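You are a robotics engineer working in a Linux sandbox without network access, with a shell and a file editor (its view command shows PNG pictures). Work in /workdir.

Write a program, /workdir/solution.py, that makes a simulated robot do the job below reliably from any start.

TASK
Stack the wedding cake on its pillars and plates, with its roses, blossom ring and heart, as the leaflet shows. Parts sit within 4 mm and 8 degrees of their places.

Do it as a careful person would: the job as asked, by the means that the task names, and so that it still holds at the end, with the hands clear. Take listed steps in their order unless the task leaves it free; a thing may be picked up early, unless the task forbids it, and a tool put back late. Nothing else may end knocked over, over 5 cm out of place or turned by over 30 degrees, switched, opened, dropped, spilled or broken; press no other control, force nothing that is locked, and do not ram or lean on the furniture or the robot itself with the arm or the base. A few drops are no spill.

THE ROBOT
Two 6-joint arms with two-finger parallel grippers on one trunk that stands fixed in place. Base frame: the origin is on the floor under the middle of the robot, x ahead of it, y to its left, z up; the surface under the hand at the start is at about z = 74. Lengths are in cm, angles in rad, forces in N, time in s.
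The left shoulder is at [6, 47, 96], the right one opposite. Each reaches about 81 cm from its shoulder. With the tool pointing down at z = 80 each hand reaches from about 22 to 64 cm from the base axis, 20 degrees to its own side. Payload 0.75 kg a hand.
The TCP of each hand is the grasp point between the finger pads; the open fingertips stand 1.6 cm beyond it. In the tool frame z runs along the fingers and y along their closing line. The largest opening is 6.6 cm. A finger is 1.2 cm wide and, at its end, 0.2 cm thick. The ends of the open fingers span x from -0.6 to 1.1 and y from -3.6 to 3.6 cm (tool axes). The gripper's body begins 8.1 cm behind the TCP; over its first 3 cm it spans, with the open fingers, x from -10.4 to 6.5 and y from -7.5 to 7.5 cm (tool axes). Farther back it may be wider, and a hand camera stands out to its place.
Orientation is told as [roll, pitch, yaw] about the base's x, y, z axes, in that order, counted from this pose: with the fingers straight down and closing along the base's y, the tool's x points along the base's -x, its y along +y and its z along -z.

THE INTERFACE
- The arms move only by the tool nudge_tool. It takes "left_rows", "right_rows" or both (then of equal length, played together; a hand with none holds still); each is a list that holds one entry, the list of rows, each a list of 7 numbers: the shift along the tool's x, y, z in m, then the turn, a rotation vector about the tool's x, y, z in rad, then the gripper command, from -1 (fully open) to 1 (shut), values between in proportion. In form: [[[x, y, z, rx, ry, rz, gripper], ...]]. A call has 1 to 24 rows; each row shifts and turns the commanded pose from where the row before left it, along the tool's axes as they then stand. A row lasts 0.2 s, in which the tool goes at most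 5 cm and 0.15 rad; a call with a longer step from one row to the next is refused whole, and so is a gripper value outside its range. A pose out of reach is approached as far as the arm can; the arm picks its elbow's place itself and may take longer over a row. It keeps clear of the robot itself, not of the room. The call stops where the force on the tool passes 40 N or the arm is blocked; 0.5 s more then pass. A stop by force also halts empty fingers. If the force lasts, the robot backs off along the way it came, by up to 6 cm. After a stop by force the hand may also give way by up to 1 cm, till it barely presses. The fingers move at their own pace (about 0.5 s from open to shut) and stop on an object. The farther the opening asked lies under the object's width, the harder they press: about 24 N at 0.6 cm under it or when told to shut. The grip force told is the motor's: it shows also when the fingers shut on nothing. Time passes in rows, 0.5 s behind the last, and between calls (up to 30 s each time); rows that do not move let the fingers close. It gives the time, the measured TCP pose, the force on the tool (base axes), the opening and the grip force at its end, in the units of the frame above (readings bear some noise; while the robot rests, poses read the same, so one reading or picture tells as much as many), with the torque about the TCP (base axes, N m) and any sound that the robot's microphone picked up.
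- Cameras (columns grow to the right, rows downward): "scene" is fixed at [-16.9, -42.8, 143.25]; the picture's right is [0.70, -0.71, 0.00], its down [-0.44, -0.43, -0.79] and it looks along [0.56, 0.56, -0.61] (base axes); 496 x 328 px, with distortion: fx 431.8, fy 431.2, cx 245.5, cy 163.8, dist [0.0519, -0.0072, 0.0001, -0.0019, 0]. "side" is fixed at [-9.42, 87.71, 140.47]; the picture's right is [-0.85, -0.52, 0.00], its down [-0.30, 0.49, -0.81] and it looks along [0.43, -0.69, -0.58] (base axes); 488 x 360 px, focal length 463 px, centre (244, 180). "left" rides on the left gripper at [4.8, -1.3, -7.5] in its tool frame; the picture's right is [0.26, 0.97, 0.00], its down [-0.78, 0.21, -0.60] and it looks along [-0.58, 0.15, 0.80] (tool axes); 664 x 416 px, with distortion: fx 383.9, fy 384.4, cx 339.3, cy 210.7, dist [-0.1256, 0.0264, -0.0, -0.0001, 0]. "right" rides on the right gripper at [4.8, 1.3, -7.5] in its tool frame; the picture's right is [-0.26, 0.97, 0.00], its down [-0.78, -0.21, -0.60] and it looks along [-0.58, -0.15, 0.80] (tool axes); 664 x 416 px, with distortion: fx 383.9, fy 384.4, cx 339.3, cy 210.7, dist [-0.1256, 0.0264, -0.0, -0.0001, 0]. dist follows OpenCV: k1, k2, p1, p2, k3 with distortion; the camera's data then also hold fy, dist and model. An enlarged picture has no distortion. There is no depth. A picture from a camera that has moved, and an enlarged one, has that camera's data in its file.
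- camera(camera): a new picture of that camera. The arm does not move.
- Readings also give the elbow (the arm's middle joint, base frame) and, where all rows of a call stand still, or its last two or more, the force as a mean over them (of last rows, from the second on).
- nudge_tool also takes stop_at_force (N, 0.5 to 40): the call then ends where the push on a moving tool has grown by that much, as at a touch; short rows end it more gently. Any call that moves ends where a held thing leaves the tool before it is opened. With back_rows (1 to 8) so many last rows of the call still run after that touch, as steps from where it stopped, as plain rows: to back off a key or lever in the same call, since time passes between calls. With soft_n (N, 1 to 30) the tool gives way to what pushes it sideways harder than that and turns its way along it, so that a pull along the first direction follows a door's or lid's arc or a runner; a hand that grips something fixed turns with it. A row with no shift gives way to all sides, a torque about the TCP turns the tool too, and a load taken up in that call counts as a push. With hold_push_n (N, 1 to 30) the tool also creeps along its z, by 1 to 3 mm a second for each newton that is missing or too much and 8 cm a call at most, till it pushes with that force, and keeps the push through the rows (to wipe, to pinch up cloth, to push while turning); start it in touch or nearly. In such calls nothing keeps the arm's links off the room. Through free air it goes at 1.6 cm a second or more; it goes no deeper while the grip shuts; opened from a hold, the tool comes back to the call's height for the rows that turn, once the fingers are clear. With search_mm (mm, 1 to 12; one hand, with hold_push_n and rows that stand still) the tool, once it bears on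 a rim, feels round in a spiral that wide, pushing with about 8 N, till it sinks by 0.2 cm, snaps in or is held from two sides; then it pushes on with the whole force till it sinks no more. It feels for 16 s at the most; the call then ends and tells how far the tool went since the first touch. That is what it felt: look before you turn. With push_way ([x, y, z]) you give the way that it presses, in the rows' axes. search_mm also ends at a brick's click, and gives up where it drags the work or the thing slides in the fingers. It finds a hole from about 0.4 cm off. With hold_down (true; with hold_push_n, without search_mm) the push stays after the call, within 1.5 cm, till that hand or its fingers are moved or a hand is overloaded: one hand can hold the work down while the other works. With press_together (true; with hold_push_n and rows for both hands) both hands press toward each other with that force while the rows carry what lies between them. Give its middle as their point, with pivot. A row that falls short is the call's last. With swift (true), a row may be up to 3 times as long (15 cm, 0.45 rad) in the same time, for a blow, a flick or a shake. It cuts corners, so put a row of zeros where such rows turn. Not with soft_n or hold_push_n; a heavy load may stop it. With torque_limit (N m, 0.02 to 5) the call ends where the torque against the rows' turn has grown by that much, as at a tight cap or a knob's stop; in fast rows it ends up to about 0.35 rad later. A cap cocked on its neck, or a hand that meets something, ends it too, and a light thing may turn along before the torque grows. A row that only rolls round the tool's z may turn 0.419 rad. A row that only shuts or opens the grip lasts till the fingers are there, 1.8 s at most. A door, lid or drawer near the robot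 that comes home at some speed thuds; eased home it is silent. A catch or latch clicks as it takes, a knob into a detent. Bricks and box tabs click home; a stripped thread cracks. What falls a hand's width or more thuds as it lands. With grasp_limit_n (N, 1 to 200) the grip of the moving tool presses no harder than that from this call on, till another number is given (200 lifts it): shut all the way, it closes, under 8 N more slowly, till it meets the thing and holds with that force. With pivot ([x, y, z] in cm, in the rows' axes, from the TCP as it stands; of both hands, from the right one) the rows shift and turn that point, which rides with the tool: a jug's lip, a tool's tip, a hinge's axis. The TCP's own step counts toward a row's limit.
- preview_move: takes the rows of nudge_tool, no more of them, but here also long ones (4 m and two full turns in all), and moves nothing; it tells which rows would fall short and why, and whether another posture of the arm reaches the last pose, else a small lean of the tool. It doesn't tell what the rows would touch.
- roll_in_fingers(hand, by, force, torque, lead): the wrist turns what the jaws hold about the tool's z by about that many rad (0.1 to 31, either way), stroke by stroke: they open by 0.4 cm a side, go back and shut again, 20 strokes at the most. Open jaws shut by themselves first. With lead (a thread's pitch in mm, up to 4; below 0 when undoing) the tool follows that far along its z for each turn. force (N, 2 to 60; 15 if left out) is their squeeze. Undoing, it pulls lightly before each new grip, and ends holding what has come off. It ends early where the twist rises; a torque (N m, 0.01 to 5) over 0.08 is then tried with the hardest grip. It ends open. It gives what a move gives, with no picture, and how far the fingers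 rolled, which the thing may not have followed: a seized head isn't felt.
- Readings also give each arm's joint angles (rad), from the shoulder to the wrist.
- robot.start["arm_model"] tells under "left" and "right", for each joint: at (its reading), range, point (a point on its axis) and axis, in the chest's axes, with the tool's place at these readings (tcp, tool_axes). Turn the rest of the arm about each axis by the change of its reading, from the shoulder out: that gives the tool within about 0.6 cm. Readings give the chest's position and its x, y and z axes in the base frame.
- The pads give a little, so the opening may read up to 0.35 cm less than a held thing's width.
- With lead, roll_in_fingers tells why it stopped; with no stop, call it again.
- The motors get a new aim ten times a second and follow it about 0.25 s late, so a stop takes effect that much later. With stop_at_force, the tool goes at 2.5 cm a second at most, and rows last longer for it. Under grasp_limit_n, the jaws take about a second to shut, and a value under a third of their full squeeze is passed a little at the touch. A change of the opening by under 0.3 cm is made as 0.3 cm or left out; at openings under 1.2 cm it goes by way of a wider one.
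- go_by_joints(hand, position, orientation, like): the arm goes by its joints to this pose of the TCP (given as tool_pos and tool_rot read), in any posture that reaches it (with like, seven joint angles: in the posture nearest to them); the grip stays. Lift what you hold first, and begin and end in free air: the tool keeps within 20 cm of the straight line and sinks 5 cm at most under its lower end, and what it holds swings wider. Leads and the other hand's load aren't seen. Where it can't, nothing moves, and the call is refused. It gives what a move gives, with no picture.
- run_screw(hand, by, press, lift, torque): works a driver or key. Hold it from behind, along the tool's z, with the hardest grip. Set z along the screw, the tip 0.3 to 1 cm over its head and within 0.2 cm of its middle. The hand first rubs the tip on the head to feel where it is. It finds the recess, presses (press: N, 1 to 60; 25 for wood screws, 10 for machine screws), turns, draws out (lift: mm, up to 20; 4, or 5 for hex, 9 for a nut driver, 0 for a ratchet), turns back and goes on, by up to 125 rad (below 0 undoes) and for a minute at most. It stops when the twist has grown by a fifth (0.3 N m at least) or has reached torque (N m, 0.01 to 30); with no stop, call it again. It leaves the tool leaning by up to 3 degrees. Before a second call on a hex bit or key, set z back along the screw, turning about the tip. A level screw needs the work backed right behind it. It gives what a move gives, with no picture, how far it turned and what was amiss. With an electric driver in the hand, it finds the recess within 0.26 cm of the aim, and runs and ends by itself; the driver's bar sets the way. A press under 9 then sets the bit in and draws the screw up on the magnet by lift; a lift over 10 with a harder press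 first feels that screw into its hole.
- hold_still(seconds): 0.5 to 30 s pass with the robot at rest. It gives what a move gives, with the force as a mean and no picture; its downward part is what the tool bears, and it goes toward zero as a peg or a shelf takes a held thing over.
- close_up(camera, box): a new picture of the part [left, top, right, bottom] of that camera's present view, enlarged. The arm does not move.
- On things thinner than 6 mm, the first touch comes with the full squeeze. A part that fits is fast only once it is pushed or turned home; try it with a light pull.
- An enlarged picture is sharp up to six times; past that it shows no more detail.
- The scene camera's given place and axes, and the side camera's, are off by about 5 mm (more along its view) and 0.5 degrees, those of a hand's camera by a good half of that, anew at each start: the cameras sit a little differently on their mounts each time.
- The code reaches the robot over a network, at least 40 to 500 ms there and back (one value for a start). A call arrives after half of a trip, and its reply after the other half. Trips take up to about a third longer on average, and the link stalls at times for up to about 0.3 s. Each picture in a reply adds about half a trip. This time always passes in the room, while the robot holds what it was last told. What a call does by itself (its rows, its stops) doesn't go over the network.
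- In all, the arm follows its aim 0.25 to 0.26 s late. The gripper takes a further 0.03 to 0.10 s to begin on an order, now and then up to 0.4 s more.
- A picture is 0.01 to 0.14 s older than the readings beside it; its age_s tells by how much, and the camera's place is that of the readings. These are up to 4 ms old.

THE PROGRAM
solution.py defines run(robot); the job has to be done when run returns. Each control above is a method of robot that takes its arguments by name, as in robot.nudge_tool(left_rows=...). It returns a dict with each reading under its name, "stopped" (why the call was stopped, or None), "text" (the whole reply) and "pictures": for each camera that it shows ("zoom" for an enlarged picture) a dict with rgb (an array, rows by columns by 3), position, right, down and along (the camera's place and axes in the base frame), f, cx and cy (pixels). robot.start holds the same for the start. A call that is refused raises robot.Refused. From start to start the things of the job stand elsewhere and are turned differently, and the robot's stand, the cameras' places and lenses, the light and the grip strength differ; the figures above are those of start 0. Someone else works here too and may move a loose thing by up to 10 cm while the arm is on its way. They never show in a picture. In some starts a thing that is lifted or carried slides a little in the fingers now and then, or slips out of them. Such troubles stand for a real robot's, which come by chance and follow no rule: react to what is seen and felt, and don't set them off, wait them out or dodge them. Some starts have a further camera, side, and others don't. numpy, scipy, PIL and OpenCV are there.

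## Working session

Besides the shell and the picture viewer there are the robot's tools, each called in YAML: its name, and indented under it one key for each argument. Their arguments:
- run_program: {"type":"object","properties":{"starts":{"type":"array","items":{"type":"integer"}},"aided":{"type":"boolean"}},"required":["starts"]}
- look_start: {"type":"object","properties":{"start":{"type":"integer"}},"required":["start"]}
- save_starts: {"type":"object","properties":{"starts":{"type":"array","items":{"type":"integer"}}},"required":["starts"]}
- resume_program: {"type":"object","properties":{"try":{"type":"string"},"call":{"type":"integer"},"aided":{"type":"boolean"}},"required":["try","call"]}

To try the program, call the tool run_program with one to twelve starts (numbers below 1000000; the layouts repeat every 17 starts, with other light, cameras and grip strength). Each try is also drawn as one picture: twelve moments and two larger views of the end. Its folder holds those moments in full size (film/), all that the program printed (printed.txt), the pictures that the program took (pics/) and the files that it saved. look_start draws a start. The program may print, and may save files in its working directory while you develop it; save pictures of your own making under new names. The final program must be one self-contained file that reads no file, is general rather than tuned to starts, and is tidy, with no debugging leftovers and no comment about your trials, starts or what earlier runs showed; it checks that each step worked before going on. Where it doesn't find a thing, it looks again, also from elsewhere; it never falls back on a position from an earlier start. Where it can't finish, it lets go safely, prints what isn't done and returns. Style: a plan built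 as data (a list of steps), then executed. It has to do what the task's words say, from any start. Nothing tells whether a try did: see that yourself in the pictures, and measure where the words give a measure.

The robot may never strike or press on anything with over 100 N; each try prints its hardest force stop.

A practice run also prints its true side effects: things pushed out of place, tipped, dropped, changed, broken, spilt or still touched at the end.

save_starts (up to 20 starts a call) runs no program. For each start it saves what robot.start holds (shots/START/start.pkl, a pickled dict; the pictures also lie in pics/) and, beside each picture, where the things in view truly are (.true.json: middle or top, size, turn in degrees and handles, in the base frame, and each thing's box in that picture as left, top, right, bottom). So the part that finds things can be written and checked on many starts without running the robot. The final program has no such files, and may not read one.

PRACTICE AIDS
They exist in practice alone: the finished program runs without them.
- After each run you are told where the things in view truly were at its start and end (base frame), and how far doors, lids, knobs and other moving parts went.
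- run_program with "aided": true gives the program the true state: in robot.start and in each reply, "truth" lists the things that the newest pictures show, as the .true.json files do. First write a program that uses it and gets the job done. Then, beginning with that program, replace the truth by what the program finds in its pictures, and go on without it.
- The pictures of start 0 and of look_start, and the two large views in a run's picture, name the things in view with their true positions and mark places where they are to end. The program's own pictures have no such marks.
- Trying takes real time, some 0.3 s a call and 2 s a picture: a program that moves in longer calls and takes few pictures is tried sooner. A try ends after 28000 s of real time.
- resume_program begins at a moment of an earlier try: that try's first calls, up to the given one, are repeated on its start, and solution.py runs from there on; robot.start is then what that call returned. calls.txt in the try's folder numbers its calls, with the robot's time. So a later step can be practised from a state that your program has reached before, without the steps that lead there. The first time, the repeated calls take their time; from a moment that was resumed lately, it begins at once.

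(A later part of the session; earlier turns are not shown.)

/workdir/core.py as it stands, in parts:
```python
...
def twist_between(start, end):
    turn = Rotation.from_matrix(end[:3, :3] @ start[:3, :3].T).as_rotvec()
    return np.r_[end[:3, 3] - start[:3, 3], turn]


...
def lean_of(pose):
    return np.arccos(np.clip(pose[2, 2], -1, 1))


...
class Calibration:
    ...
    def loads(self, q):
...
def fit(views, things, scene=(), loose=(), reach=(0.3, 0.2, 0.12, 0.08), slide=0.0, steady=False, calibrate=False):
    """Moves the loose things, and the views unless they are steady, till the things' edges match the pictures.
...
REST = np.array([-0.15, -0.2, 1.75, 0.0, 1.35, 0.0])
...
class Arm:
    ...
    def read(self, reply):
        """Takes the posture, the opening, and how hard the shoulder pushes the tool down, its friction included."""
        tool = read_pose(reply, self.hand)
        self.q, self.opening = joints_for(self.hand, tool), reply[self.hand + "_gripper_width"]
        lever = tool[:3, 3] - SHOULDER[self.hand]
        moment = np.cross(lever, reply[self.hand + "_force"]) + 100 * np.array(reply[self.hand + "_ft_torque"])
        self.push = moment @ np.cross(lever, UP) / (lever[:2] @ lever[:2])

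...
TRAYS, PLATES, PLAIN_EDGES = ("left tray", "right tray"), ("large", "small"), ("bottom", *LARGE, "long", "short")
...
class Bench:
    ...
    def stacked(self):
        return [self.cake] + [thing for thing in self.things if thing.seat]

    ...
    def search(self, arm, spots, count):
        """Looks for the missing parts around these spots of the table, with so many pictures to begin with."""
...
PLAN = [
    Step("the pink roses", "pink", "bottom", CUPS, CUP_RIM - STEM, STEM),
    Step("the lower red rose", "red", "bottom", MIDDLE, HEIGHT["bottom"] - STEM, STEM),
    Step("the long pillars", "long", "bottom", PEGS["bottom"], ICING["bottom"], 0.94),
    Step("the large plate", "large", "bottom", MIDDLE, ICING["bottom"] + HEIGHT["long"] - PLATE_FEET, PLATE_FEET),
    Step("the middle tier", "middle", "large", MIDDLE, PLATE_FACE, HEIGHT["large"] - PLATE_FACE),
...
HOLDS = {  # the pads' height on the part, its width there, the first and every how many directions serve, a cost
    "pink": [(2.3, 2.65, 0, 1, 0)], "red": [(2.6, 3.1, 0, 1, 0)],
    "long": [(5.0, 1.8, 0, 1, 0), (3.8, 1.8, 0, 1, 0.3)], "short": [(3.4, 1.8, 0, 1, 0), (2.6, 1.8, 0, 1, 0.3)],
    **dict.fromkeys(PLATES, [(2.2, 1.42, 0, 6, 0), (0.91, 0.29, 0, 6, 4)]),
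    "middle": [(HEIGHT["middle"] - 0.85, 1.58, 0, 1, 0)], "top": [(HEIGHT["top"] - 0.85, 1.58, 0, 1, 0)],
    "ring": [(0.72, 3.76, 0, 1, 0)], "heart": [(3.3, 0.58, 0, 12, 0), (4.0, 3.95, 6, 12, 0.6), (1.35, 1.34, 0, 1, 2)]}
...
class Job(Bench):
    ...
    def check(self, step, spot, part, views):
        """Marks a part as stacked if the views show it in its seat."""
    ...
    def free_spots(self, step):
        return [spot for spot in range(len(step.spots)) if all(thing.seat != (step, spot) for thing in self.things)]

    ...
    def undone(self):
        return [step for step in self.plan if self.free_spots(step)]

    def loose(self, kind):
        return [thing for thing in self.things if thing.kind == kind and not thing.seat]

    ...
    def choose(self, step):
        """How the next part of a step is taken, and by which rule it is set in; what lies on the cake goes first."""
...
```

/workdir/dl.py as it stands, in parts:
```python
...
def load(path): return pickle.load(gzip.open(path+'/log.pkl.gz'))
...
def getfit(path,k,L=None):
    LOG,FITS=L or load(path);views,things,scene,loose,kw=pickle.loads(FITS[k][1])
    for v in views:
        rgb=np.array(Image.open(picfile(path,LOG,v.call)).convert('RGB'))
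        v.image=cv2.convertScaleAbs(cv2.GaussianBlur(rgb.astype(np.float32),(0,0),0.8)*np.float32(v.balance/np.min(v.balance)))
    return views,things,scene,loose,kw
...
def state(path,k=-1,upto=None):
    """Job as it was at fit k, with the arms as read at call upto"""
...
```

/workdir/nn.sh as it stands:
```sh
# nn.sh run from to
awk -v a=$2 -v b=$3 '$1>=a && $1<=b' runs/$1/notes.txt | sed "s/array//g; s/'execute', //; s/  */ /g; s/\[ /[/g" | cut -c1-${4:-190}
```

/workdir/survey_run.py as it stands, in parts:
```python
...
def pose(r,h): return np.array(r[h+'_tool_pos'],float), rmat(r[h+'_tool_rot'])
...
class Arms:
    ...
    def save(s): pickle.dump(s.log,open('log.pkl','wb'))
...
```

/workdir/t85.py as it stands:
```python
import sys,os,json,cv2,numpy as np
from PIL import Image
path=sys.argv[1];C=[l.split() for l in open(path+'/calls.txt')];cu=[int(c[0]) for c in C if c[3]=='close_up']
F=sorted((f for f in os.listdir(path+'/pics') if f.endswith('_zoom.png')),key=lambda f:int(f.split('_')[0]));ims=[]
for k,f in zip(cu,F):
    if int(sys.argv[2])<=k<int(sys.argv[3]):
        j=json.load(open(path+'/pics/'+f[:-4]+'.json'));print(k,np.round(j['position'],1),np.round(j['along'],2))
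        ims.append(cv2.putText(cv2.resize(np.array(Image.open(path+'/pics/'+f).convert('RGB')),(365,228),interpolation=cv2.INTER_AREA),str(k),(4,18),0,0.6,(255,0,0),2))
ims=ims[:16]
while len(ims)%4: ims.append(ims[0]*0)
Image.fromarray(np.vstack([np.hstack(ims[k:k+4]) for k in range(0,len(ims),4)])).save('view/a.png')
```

```bash
cd /workdir; for s in 1088 1089 1090 1091 1092 1093 1094 1095; do echo "== $s"; grep -v "glide\|settle\|fit#\|observe\|sink" runs/035_start$s/notes.txt | sed "s/array//g; s/'execute', //; s/  */ /g; s/\[ /[/g" | awk '/INJECT/{c=1} c{print} /CHECK/&&p{c=0;p=0} /PICK (large|small)/&&c{p=1}' | grep -v "CHECK True.*\]$\|regain\|SET DOWN\|TROUBLE" | cut -c1-150 | sed "s/FOUND \[(.*), (/FOUND (/" | head -22; done
```

```text
== 1088
377 INJECT drop large [37.06 8.94 93.7 ]
380 ON CAKE
475 EVERYWHERE
554 INSPECT
574 ON CAKE
632 EVERYWHERE
712 AFAR
791 INSPECT
809 FOUND ('short', ([51.17, -11.07, 75.76]), 89)] missing ['short']
809 PICK long left [24.64 5.35 74.9 ] lean 90 tilt 78 spot 2 gap 0.9
819 shut 1.7
820 lifted, opening 1.7 width 1.8
846 EVERYWHERE
932 AFAR
1006 INSPECT
1021 FOUND ('short', ([51.15, -11.06, 75.9 ]), 91)] missing ['short']
1024 EVERYWHERE
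1092 AFAR
1167 INSPECT
1183 FOUND ('short', ([51.22, -11.09, 75.66]), 89)] missing ['short']
1186 EVERYWHERE
1258 AFAR
== 1089
365 INJECT flip large
393 FOUND ('large', ([31.54, -15.84, 78.33]), 179)] missing []
393 PICK large right [31.54 -15.84 78.33] lean 180 tilt 119 spot 0 gap 1.6
402 shut 0.85
403 lifted, opening 0.3 width 0.29
626 INJECT flip small
654 FOUND ('small', ([43.14, 31.69, 77.88]), 145)] missing []
654 PICK small left [43.14 31.69 77.88] lean 145 tilt 119 spot 0 gap 1.6
663 shut 0.82
664 lifted, opening 0.28 width 0.29
== 1090
391 INJECT flip large
420 FOUND ('heart', ([27.61, -17.34, 75.92]), 107)] missing []
420 PICK large right [33.74 -19.5 78.22] lean 162 tilt 119 spot 0 gap 1.6
430 shut 0.83
431 lifted, opening 0.31 width 0.29
665 INJECT flip small
692 FOUND ('small', ([38.16, 34.43, 78.15]), 154)] missing []
692 PICK small left [38.16 34.43 78.15] lean 154 tilt 119 spot 0 gap 1.6
700 shut 0.85
701 lifted, opening 0.29 width 0.29
== 1091
368 INJECT drop large [33.4 0.89 90.73]
371 ON CAKE
415 INSPECT
435 ON CAKE
453 INSPECT
474 FOUND ('long', ([31.28, 7.28, 81.34]), 89)] missing []
474 PICK long left [32.46 13.36 81.39] lean 91 tilt 66 spot 2 gap 1.6
483 shut 1.72
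484 lifted, opening 1.72 width 1.8
508 PICK large right [23.94 2.8 77.09] lean 31 tilt 42 up spot 0 gap 1.6
517 shut 1.31
518 lifted, opening 1.31 width 1.42
762 INJECT flip small
790 FOUND ('small', ([37.3 , 38.9 , 78.15]), 154)] missing []
790 PICK small left [37.3 38.9 78.15] lean 155 tilt 119 spot 0 gap 1.6
799 shut 0.87
800 lifted, opening 0.27 width 0.29
== 1092
372 INJECT flip large
399 FOUND ('large', ([25.49, -22.17, 74.86]), 0)] missing []
399 PICK large right [25.49 -22.17 74.86] lean 0 tilt 30 up spot 0 gap 1.6
406 shut 1.29
407 lifted, opening 1.29 width 1.42
662 INJECT flip small
688 FOUND ('small', ([25.4 , 42.92, 74.82]), 0)] missing []
688 PICK small left [25.4 42.92 74.82] lean 0 tilt 0 spot 0 gap 1.6
696 shut 0.0
719 FOUND ('small', ([30.85, 42.01, 74.82]), 0)] missing []
719 PICK small left [30.85 42.01 74.82] lean 0 tilt 30 spot 0 gap 1.6
727 shut 1.29
728 lifted, opening 1.29 width 1.42
== 1093
386 INJECT flip large
415 FOUND ('large', ([28.09, -22.57, 74.76]), 0)] missing []
415 PICK large right [28.09 -22.57 74.76] lean 0 tilt 42 spot 0 gap 1.6
422 shut 1.3
423 lifted, opening 1.3 width 1.42
682 INJECT drop small [32.67 18.65 99.98]
685 ON CAKE
725 INSPECT
742 FOUND ('small', ([38.62, 30.8 , 78.23]), 161)] missing []
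742 PICK small left [38.62 30.8 78.23] lean 162 tilt 119 spot 0 gap 1.6
751 shut 0.8
752 lifted, opening 0.28 width 0.29
== 1094
417 INJECT flip large
446 FOUND ('heart', ([24.43, -11.75, 75.94]), 103)] missing []
446 PICK large right [28.31 -16.3 78.2 ] lean 161 tilt 119 spot 0 gap 1.6
454 shut 0.89
455 lifted, opening 0.33 width 0.29
680 INJECT flip small
707 FOUND ('ring', ([28.03, 31.49, 74.87]), 2)] missing []
707 PICK small left [39.45 38.41 78.22] lean 154 tilt 119 spot 0 gap 1.6
714 shut 0.86
715 lifted, opening 0.3 width 0.29
== 1095
389 INJECT flip large
414 FOUND ('large', ([28.15, -27.14, 74.81]), 0)] missing []
414 PICK large right [28.15 -27.14 74.81] lean 0 tilt 15 spot 0 gap 1.6
422 shut 1.32
423 lifted, opening 1.32 width 1.42
809 INJECT drop small [34.02 14.23 99.42]
812 ON CAKE
848 INSPECT
869 FOUND ('small', ([34.57, 21.62, 78.14]), 153)] missing []
871 EVERYWHERE
917 INSPECT
935 FOUND ('heart', ([24.77, -16.52, 74.9 ]), 0)] missing []
938 EVERYWHERE
983 INSPECT
1004 FOUND ('heart', ([24.76, -16.53, 74.91]), 1)] missing []
1006 EVERYWHERE
1052 INSPECT
1071 FOUND ('heart', ([24.8 , -16.52, 74.91]), 0)] missing []
```

```bash
cd /workdir && sh nn.sh 035_start1091 415 545 200 | grep -v "glide\|settle" | cut -c1-130 | awk '!/fit#/ || $1>484' | head -60; python t85.py runs/035_start1091 474 545 >/dev/null
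```

```text
415 INSPECT
432 CHECK True 0.39 [0.1 0.08 -0.93 -0.87 1.32 0. ]
432 CHECK True 0.30 [0.24 -0.23 -0.35 1.66 1.28 0. ]
432 TROUBLE a part (long) is not where it should be [31.22 6.94 80.36] ['recover', 'inspect', 'check']
435 ON CAKE
453 INSPECT
474 CHECK True 0.42 [0.28 0.18 -0.59 -0.87 1.36 0. ]
474 CHECK True 0.41 [0.34 0.23 -0.78 -0.17 1.63 -0. ]
474 CHECK True 0.62 [-0.55 -0.97 -0.03 -0.04 0.37 -0. ]
474 CHECK True 0.66 [0.17 0.74 -0.03 -0.07 0.36 -0. ]
474 CHECK True 0.40 [-0.17 0.57 -0.32 -1.53 1.11 0. ]
474 CHECK True 0.46 [0.43 -0.2 -0.2 1.28 0.6 0. ]
474 CHECK True 0.59 [-0.34 0.36 -0.04 -0.64 -0.12 0. ]
474 CHECK True 0.50 [0.19 0.01 0.24 0.91 1.11 -0. ]
474 FOUND [('large', ([23.94, 2.8 , 77.09]), 31), ('long', ([31.28, 7.28, 81.34]), 89)] missing []
474 PICK long left [32.46 13.36 81.39] lean 91 tilt 66 spot 2 gap 1.6
483 shut 1.72
484 lifted, opening 1.72 width 1.8
492 fit#81 3 bot 0.42/48 lon 0.76/31 moved [0.48 0.11 -0.82 -0.18 0.22 -0.27] slack [-0.92 0.19 -1.07 0.39 -0.19 -0.48]
492 fit#82 3 bot 0.42/49 lon 0.76/31 moved [-0.02 0.03 0.03 -0.12 0.01 -0.02] slack [-0.94 0.17 -1.06 0.4 -0.18 -0.51]
492 regain 0.76 slid [0.4 0.29 -0.62] [-0.43 0.21 -0.38]
498 fit#83 3 bot 0.43/50 lon 0.79/31 moved [-0.09 0.15 0.03 0.27 -0.2 0.51] slack [-0.85 0.08 -0.96 0.36 -0.13 -0.54]
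498 observe 0.79 [0.36 0.77 15.4 0.64 -0.07 0. ]
503 fit#84 2 bot 0.41/33 lon 0.76/18 moved [0.16 -0.08 -0.03 0. -0.27 -0.27] slack [-0.43 0.16 -0.9 0.32 -0.16 -0.51]
503 observe 0.76 [0.67 0.75 -0.14 0.27 -0.35 -0. ]
507 fit#85 2 bot 0.43/31 lon 0.72/21 moved [-0. 0.01 -0.29 -0.39 0.22 -0.4 ] slack [-0.47 0.57 -1.22 0.37 -0.15 -0.44]
507 CHECK True 0.72 [0.59 0.74 -0.44 -0.16 -0.03 0. ]
508 PICK large right [23.94 2.8 77.09] lean 31 tilt 42 up spot 0 gap 1.6
513 fit#86 1 lar 0.67/16 moved [-2.65 0.8 0.02 0.22 0.5 0.23] slack [0.15 -0.05 -0.13 -0.02 -0.05 -0. ]
517 shut 1.31
518 lifted, opening 1.31 width 1.42
527 fit#87 3 bot 0.28/49 lar 0.37/56 moved [0.01 -0.55 2.4 -0.01 -0.18 0.39] slack [-0.3 -2.57 0.94 -0.08 0.11 0.1 ]
527 fit#88 3 bot 0.26/49 lar 0.63/48 moved [-0.76 0.18 -1.83 0.1 0.98 0.23] slack [-0.61 -0.38 -0.14 -0.5 -0.12 -0.02]
527 regain 0.63 slid [-0.61 -0.14 0.33] [-0.76 -6.67 0.09]
531 fit#89 3 bot 0.27/49 lar 0.64/51 moved [-0. -0.09 0.23 0.25 0.19 -0.05] slack [-0.39 -0.81 0.2 -0.46 -0.02 -0.02]
531 observe 0.64 [0.11 -0.08 11.71 0.33 0.22 -0.07]
535 fit#90 2 bot 0.17/22 lar 0.63/24 moved [-0.05 0.07 0.59 -0.03 0.6 -0.31] slack [-0.18 -1.25 0.17 -0.37 -0.03 -0.01]
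535 observe 0.63 [1.46 -0.98 1.31 1.07 0.04 0.06]
539 fit#91 2 bot 0.25/26 lar 0.70/35 moved [-2.17 -0.06 -0.63 -1.57 -0.97 0.25] slack [-0.8 -1.52 -2.08 0.08 -0.37 0.04]
539 CHECK True 0.69 [-0.33 -1.04 0.68 -0.5 -0.94 0.27]
540 PICK middle left [45.66 47.91 74.87] lean 0 tilt 15 spot 0 gap 1.6
544 fit#92 1 mid 0.77/25 moved [-0.41 -1.32 -0.04 0.01 0.07 -0.31] slack [0.02 0.08 0.25 0. -0.01 0. ]
```

View /workdir/view/a.png

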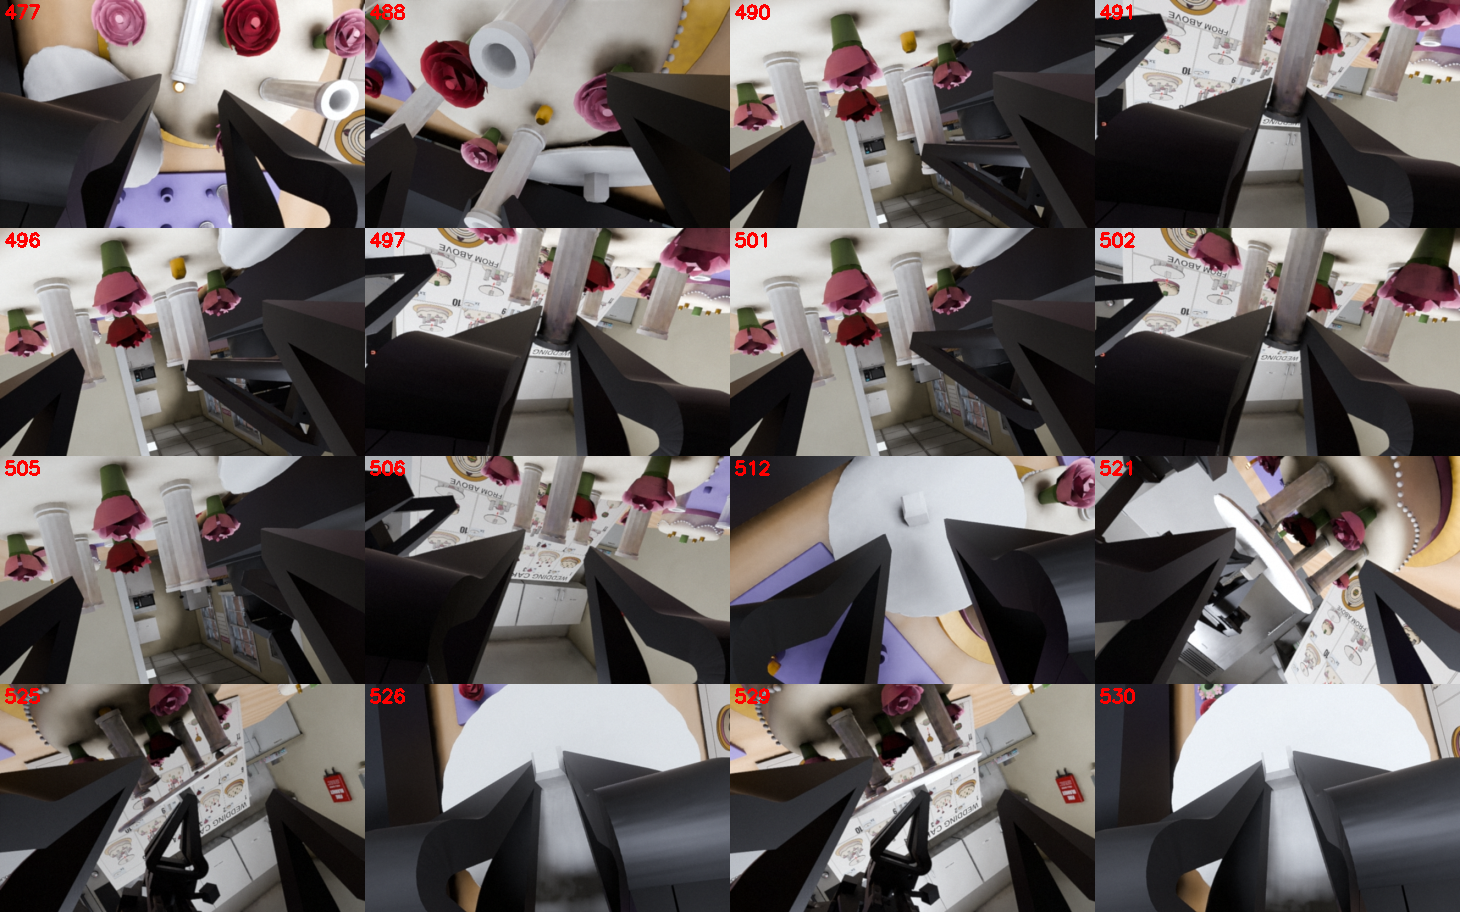

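```bash
cd /workdir && cat > t103.py <<'E'
from dl import *
import glob,re
R=[]
for f in sorted(glob.glob('runs/02[6-9]_*/notes.txt')+glob.glob('runs/03[1235]_*/notes.txt')):
    path=f[:-10];T=open(f).read().split('\n');L=None;kind=None
    for i,l in enumerate(T):
        m=re.search(r'PICK (\w+)',l)
        if m: kind=m.group(1)
        if ' regain ' in l and kind in PLATES:
            k=next((int(re.search(r'fit#(\d+)',x).group(1)) for x in T[i:i+9] if 'fit#' in x),None)
            if k is None: continue
            L=L or load(path);views,things,scene,loose,kw=pickle.loads(L[1][k][1])
            R+=[(round(t.score,2),round(t.seen,1),path[5:],k,t.kind) for t in things if t.kind==('long' if kind=='large' else 'short')]
            kind=None
print(len(R));print(sorted(R)[:24]);print(np.percentile([r[1] for r in R],[1,5,25,50,75]))
E
python t103.py; sh nn.sh 035_start1091 508 527 200 | cut -c1-130
```

```text
528
[(np.float64(0.19), np.float64(28.2), '033_start1075', 67, 'long'), (np.float64(0.38), np.float64(23.5), '035_start1091', 89, 'long'), (np.float64(0.41), np.float64(22.1), '033_start1072', 118, 'short'), (np.float64(0.41), np.float64(22.7), '033_start1072', 118, 'short'), (np.float64(0.43), np.float64(15.9), '027_start74', 65, 'long'), (np.float64(0.43), np.float64(25.4), '028_start99', 115, 'short'), (np.float64(0.44), np.float64(23.6), '028_start93', 109, 'short'), (np.float64(0.45), np.float64(20.6), '027_start74', 113, 'short'), (np.float64(0.46), np.float64(19.4), '031_start1056', 116, 'short'), (np.float64(0.46), np.float64(25.3), '027_start75', 115, 'short'), (np.float64(0.47), np.float64(23.2), '026_start76', 120, 'short'), (np.float64(0.49), np.float64(28.6), '028_start93', 109, 'short'), (np.float64(0.5), np.float64(22.4), '033_start1074', 121, 'short'),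 (np.float64(0.5), np.float64(25.2), '026_start68', 110, 'short'), (np.float64(0.5), np.float64(26.6), '031_start1055', 123, 'short'), (np.float64(0.51), np.float64(12.5), '031_start1058', 69, 'long'), (np.float64(0.51), np.float64(24.7), '026_start76', 68, 'long'), (np.float64(0.51), np.float64(26.5), '028_start89', 63, 'long'), (np.float64(0.51), np.float64(30.4), '031_start1056', 116, 'short'), (np.float64(0.52), np.float64(17.6), '027_start73', 111, 'short'), (np.float64(0.52), np.float64(22.6), '027_start79', 68, 'long'), (np.float64(0.52), np.float64(23.9), '027_start79', 68, 'long'), (np.float64(0.52), np.float64(28.0), '028_start84', 107, 'short'), (np.float64(0.52), np.float64(28.6), '028_start84', 59, 'long')]
[12.83 19.73 22.9  26.8  30.2 ]
508 PICK large right [23.94 2.8 77.09] lean 31 tilt 42 up spot 0 gap 1.6
513 fit#86 1 lar 0.67/16 moved [-2.65 0.8 0.02 0.22 0.5 0.23] slack [0.15 -0.05 -0.13 -0.02 -0.05 -0. ]
514 glide [0.28 1.03 1.87 0.42 -0.11 0.2 ]
515 settle 2 [-0.78 -0.58 -0.36]
516 glide [0.73 0.07 1.35 0.2 -0.19 0.1 ]
517 shut 1.31
518 glide [-0.63 1.58 7.73 0.64 0.21 -0.17]
518 lifted, opening 1.31 width 1.42
527 fit#87 3 bot 0.28/49 lar 0.37/56 moved [0.01 -0.55 2.4 -0.01 -0.18 0.39] slack [-0.3 -2.57 0.94 -0.08 0.11 0.1 ]
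527 fit#88 3 bot 0.26/49 lar 0.63/48 moved [-0.76 0.18 -1.83 0.1 0.98 0.23] slack [-0.61 -0.38 -0.14 -0.5 -0.12 -0.02]
527 regain 0.63 slid [-0.61 -0.14 0.33] [-0.76 -6.67 0.09]
```

```bash
cd /workdir && python t85.py runs/035_start1088 400 425 >/dev/null; cp view/a.png view/b.png; python t85.py runs/035_start1095 828 848 > /dev/null; python - <<'E'
from PIL import Image
import numpy as np
a,b=np.array(Image.open('view/b.png'))[:456],np.array(Image.open('view/a.png'))[:456]
Image.fromarray(np.vstack([a,b])).save('view/a.png')
E
sh nn.sh 035_start1088 377 850 200 | grep -v "glide\|settle\|fit#\|CHECK" | cut -c1-150 | head -30
```

```text
377 STOP None thud
377 INJECT drop large [37.06 8.94 93.7 ]
377 TROUBLE a part (large) is not where it should be [37.06 8.94 93.7 ] held ['advance', 'place', 'bring', 'travel', 'follow']
380 ON CAKE
475 EVERYWHERE
554 INSPECT
571 TROUBLE a part (long) is not where it should be [33.5 10.89 80.56] ['recover', 'inspect', 'check']
574 ON CAKE
632 EVERYWHERE
712 AFAR
791 INSPECT
809 FOUND [('long', ([30.39, 3.03, 74.93]), 90), ('short', ([51.17, -11.07, 75.76]), 89)] missing ['short']
809 PICK long left [24.64 5.35 74.9 ] lean 90 tilt 78 spot 2 gap 0.9
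819 shut 1.7
820 lifted, opening 1.7 width 1.8
829 regain 0.67 slid [0.44 0.04 -0.38] [-1.11 0.51 -0.71]
834 observe 0.75 [-0.46 -0.27 14.93 0.54 -0.14 0. ]
839 observe 0.75 [0.2 -0.44 0.61 0.7 -0.32 -0. ]
843 TROUBLE no hand can take a part for the large plate ['advance', 'choose']
846 EVERYWHERE
```

View /workdir/view/a.png

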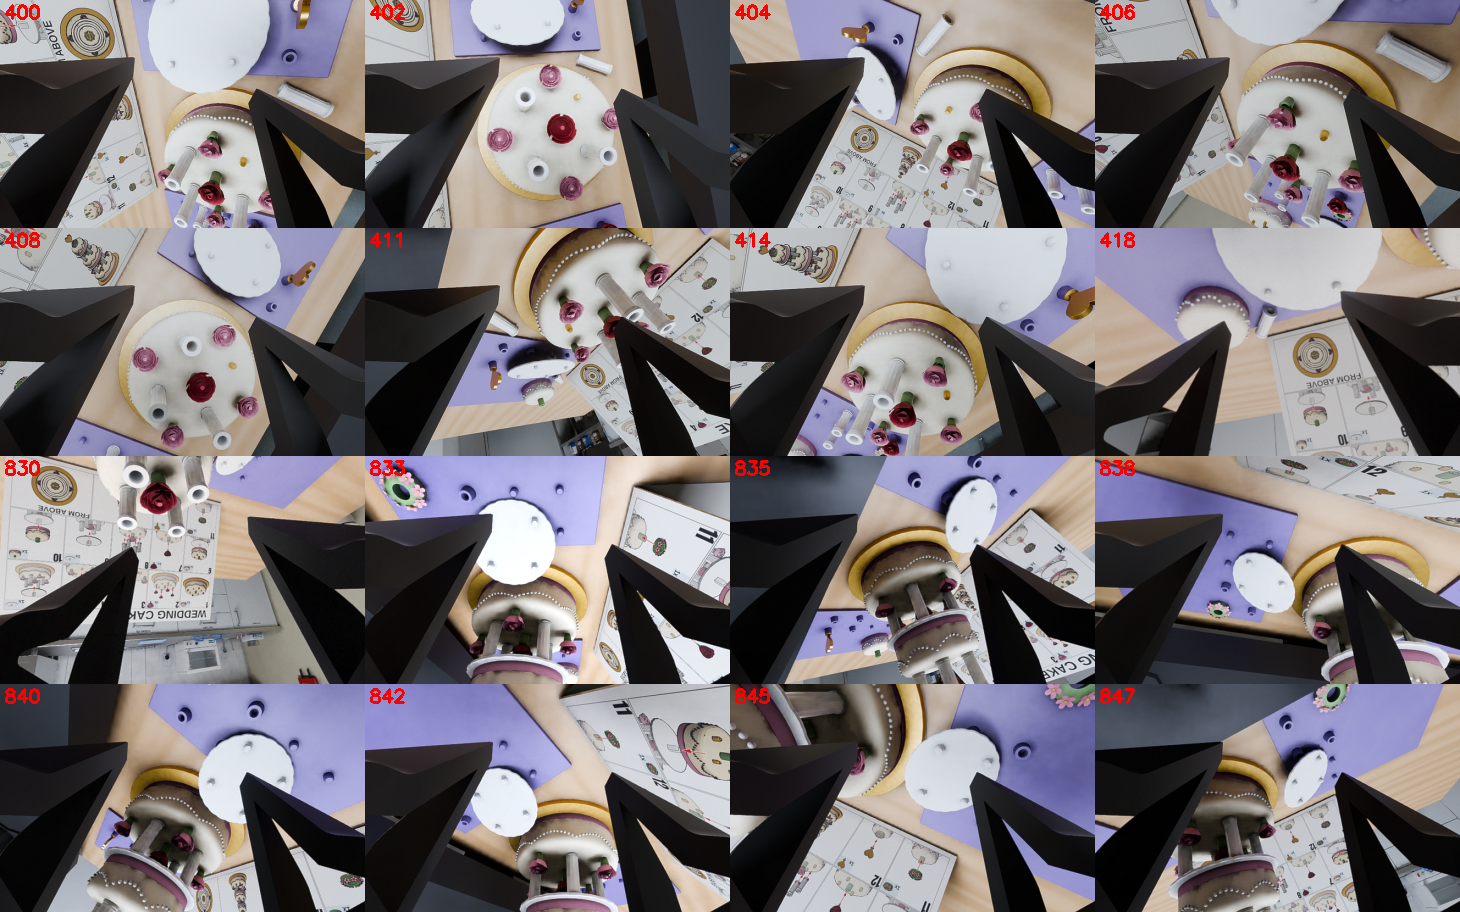

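```bash
cd /workdir && cat > t104.py <<'E'
from dl import *
import re
for path,k in (('033_start1075',67),('035_start1091',89),('033_start1072',118),('027_start74',65),('028_start99',115),('028_start93',109),('027_start74',113),('031_start1056',116),('027_start75',115),('026_start76',120),('033_start1074',121)):
    path='runs/'+path;J=state(path,k-1,None);views,things,scene,loose,kw=getfit(path,k-1);fit(views,things,scene,loose,**kw)
    J.things=scene;J.cake=scene[0]
    for t in scene:
        if t.seat: t.seat=([s for s in PLAN if s.name==t.seat[0]][0],t.seat[1])
    step=J.undone()[0];o=[]
    for part,s in [(p,p.score) for p in J.stacked()[1:] if p.kind in('long','short') and p.seat[0].support==step.support]:
        seat=part.seat
        try: J.check(*part.seat,part,views);r=''
        except Lost: r='!!LOST'
        o.append('%s %.2f>%.2f (%.1f,%.0f)'%(r,s,part.score,*[np.linalg.norm(twist_between(J.seat(*seat,part.pose),part.pose)[i:i+3])*f for i,f in((0,10),(3,57))]))
    print(path,step.kind,*o)
E
cat > t105.py <<'E'
from dl import *
import core,re
for path,call in (('035_start1088',843),('035_start1095',869)):
    path='runs/'+path;k=max(int(m.group(2)) for l in open(path+'/notes.txt') if (m:=re.match(r'(\d+) +fit#(\d+)',l)) and int(m.group(1))<=call)
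    J=state(path,k,call)
    for a in J.arms.values(): a.q=REST;a.opening=6.6;a.held=None
    for t in J.things:
        if t.kind=='long' and not t.seat: t.seat=(PLAN[2],J.free_spots(PLAN[2])[0])
    step=J.undone()[0];p=J.loose(step.kind)[0];print(path,step.kind,p.place,lean_of(p.pose)*57,p.pose[:3,2],J.cake.place)
    for every in (6,2,1):
        for tilts in ([0,15,30,42,54,66,78,90,120,135,155,180],[-30,-15,0,15,30,45,60,75,90,100,110,114]):
            core.TILTS=np.radians(tilts);HOLDS[step.kind]=[HOLDS[step.kind][0],(0.91,0.29,0,every,4)];o=''
            for pitch in (0.3,0.5,0.6,0.7):
                core.RIM_PITCH=pitch
                try: h,w=J.choose(step);o+='S' if h.spot is not None else 'p'
                except Trouble: o+='-'
            print(every,tilts[0],o)
E
(python t104.py > /tmp/a0.txt & python t105.py; wait); cat /tmp/a0.txt
```

```text
runs/035_start1088 large [39.95 -4.6  78.27] 160.60220419130903 [-0.02  0.32 -0.95] [37.01 14.78 74.02]
6 0 ----
6 -30 ----
2 0 pppS
2 -30 pppS
1 0 pppS
1 -30 pppS
runs/035_start1095 small [34.57 21.62 78.14] 153.2922617708849 [-0.04 -0.44 -0.9 ] [34.02  5.13 74.01]
6 0 ----
6 -30 ----
2 0 ---p
2 -30 ---p
1 0 ---S
1 -30 ---S
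runs/033_start1075 large  0.62>0.62 (0.8,1)  0.58>0.61 (1.2,1)  0.60>0.60 (1.9,0) !!LOST 0.19>0.22 (0.6,1)
runs/035_start1091 large  0.53>0.57 (2.0,1)  0.59>0.58 (0.2,1)  0.65>0.65 (0.8,0)  0.38>0.41 (3.2,3)
runs/033_start1072 small  0.62>0.59 (2.4,2)  0.41>0.47 (1.6,2) !!LOST 0.65>0.67 (4.5,1)  0.41>0.60 (3.4,4)
runs/027_start74 large  0.58>0.59 (1.3,2)  0.63>0.66 (2.1,1)  0.43>0.58 (0.4,0)  0.67>0.67 (0.8,0)
runs/028_start99 small  0.43>0.56 (1.2,0)  0.70>0.69 (0.5,1)  0.65>0.71 (1.1,0)  0.64>0.65 (0.2,0)
runs/028_start93 small  0.49>0.53 (1.1,1)  0.62>0.62 (0.5,0)  0.62>0.62 (0.2,0)  0.44>0.56 (1.2,2)
runs/027_start74 small  0.54>0.55 (0.9,1)  0.45>0.54 (0.9,1)  0.59>0.60 (0.5,1)  0.67>0.69 (1.0,1)
runs/031_start1056 small  0.51>0.61 (1.0,4)  0.59>0.66 (0.7,1)  0.72>0.73 (1.3,0)  0.46>0.55 (0.4,1)
runs/027_start75 small  0.46>0.46 (1.0,0)  0.60>0.63 (0.6,1)  0.69>0.70 (0.9,0)  0.61>0.62 (0.8,0)
runs/026_start76 small  0.55>0.54 (1.2,4)  0.47>0.50 (3.2,2)  0.64>0.68 (0.8,1) !!LOST 0.57>0.67 (5.0,1)
runs/033_start1074 small  0.50>0.57 (3.0,4)  0.61>0.63 (2.2,0)  0.65>0.62 (0.6,5)  0.62>0.63 (1.6,5)
```

```bash
cd /workdir; ls; ls runs | tail -30; wc -l src/*.py; cat mk.sh
```

```text
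G.pkl
base.py
c1.py
c2.py
c3.py
cal7.pkl
core.py
dev_drop.py
dev_exp.py
dev_flip.py
dev_inj.py
dev_job.py
dev_plate.py
dev_prev.py
dev_rec.py
dev_rose.py
dev_survey.py
dl.py
dv.py
exp7.py
f1.py
g1.py
g2.py
g3.py
g4.py
geo.py
gfit.py
held.pkl
kin.py
low.pkl
low2.pkl
mk.sh
mont.py
nn.sh
pics
plot.py
runs
shots
solution.py
src
start0
sub.py
surv.py
survey_run.py
t1.py
t10.py
t100.py
t101.py
t102.py
t103.py
t104.py
t105.py
t11.py
t12.py
t13.py
t14.py
t15.py
t16.py
t17.py
t18.py
t19.py
t2.py
t20.py
t21.py
t22.py
t23.py
t24.py
t25.py
t26.py
t27.py
t28.py
t29.py
t3.py
t30.py
t31.py
t32.py
t33.py
t34.py
t35.py
t36.py
t37.py
t38.py
t39.py
t4.py
t40.py
t41.py
t42.py
t43.py
t44.py
t45.py
t46.py
t47.py
t48.py
t49.py
t5.py
t50.py
t51.py
t52.py
t53.py
t54.py
t55.py
t56.py
t57.py
t58.py
t59.py
t6.py
t60.py
t61.py
t62.py
t63.py
t64.py
t65.py
t66.py
t67.py
t68.py
t69.py
t7.py
t70.py
t71.py
t72.py
t73.py
t74.py
t75.py
t76.py
t77.py
t78.py
t79.py
t8.py
t80.py
t81.py
t82.py
t83.py
t84.py
t85.py
t86.py
t87.py
t88.py
t89.py
t9.py
t90.py
t91.py
t92.py
t93.py
t94.py
t95.py
t96.py
t97.py
t98.py
t99.py
view
033_start1065
033_start1066
033_start1070
033_start1071
033_start1072
033_start1073
033_start1074
033_start1075
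034_start1076
034_start1077
034_start1078
034_start1079
034_start1080
034_start1081
034_start1082
034_start1083
034_start1084
034_start1085
034_start1086
034_start1087
035_start1088
035_start1089
035_start1090
035_start1091
035_start1092
035_start1093
035_start1094
035_start1095
solution_030.py
solution_034.py
   219 src/a_frames.py
   121 src/b_solids.py
   130 src/c_shapes.py
   347 src/d_vision.py
   223 src/e_room.py
   165 src/f_arm.py
   308 src/g_find.py
   351 src/h_bench.py
   232 src/i_grasp.py
   397 src/j_job.py
    10 src/k_run.py
  2503 total
cat src/*.py > core.py
cat core.py "$@" > solution.py
```

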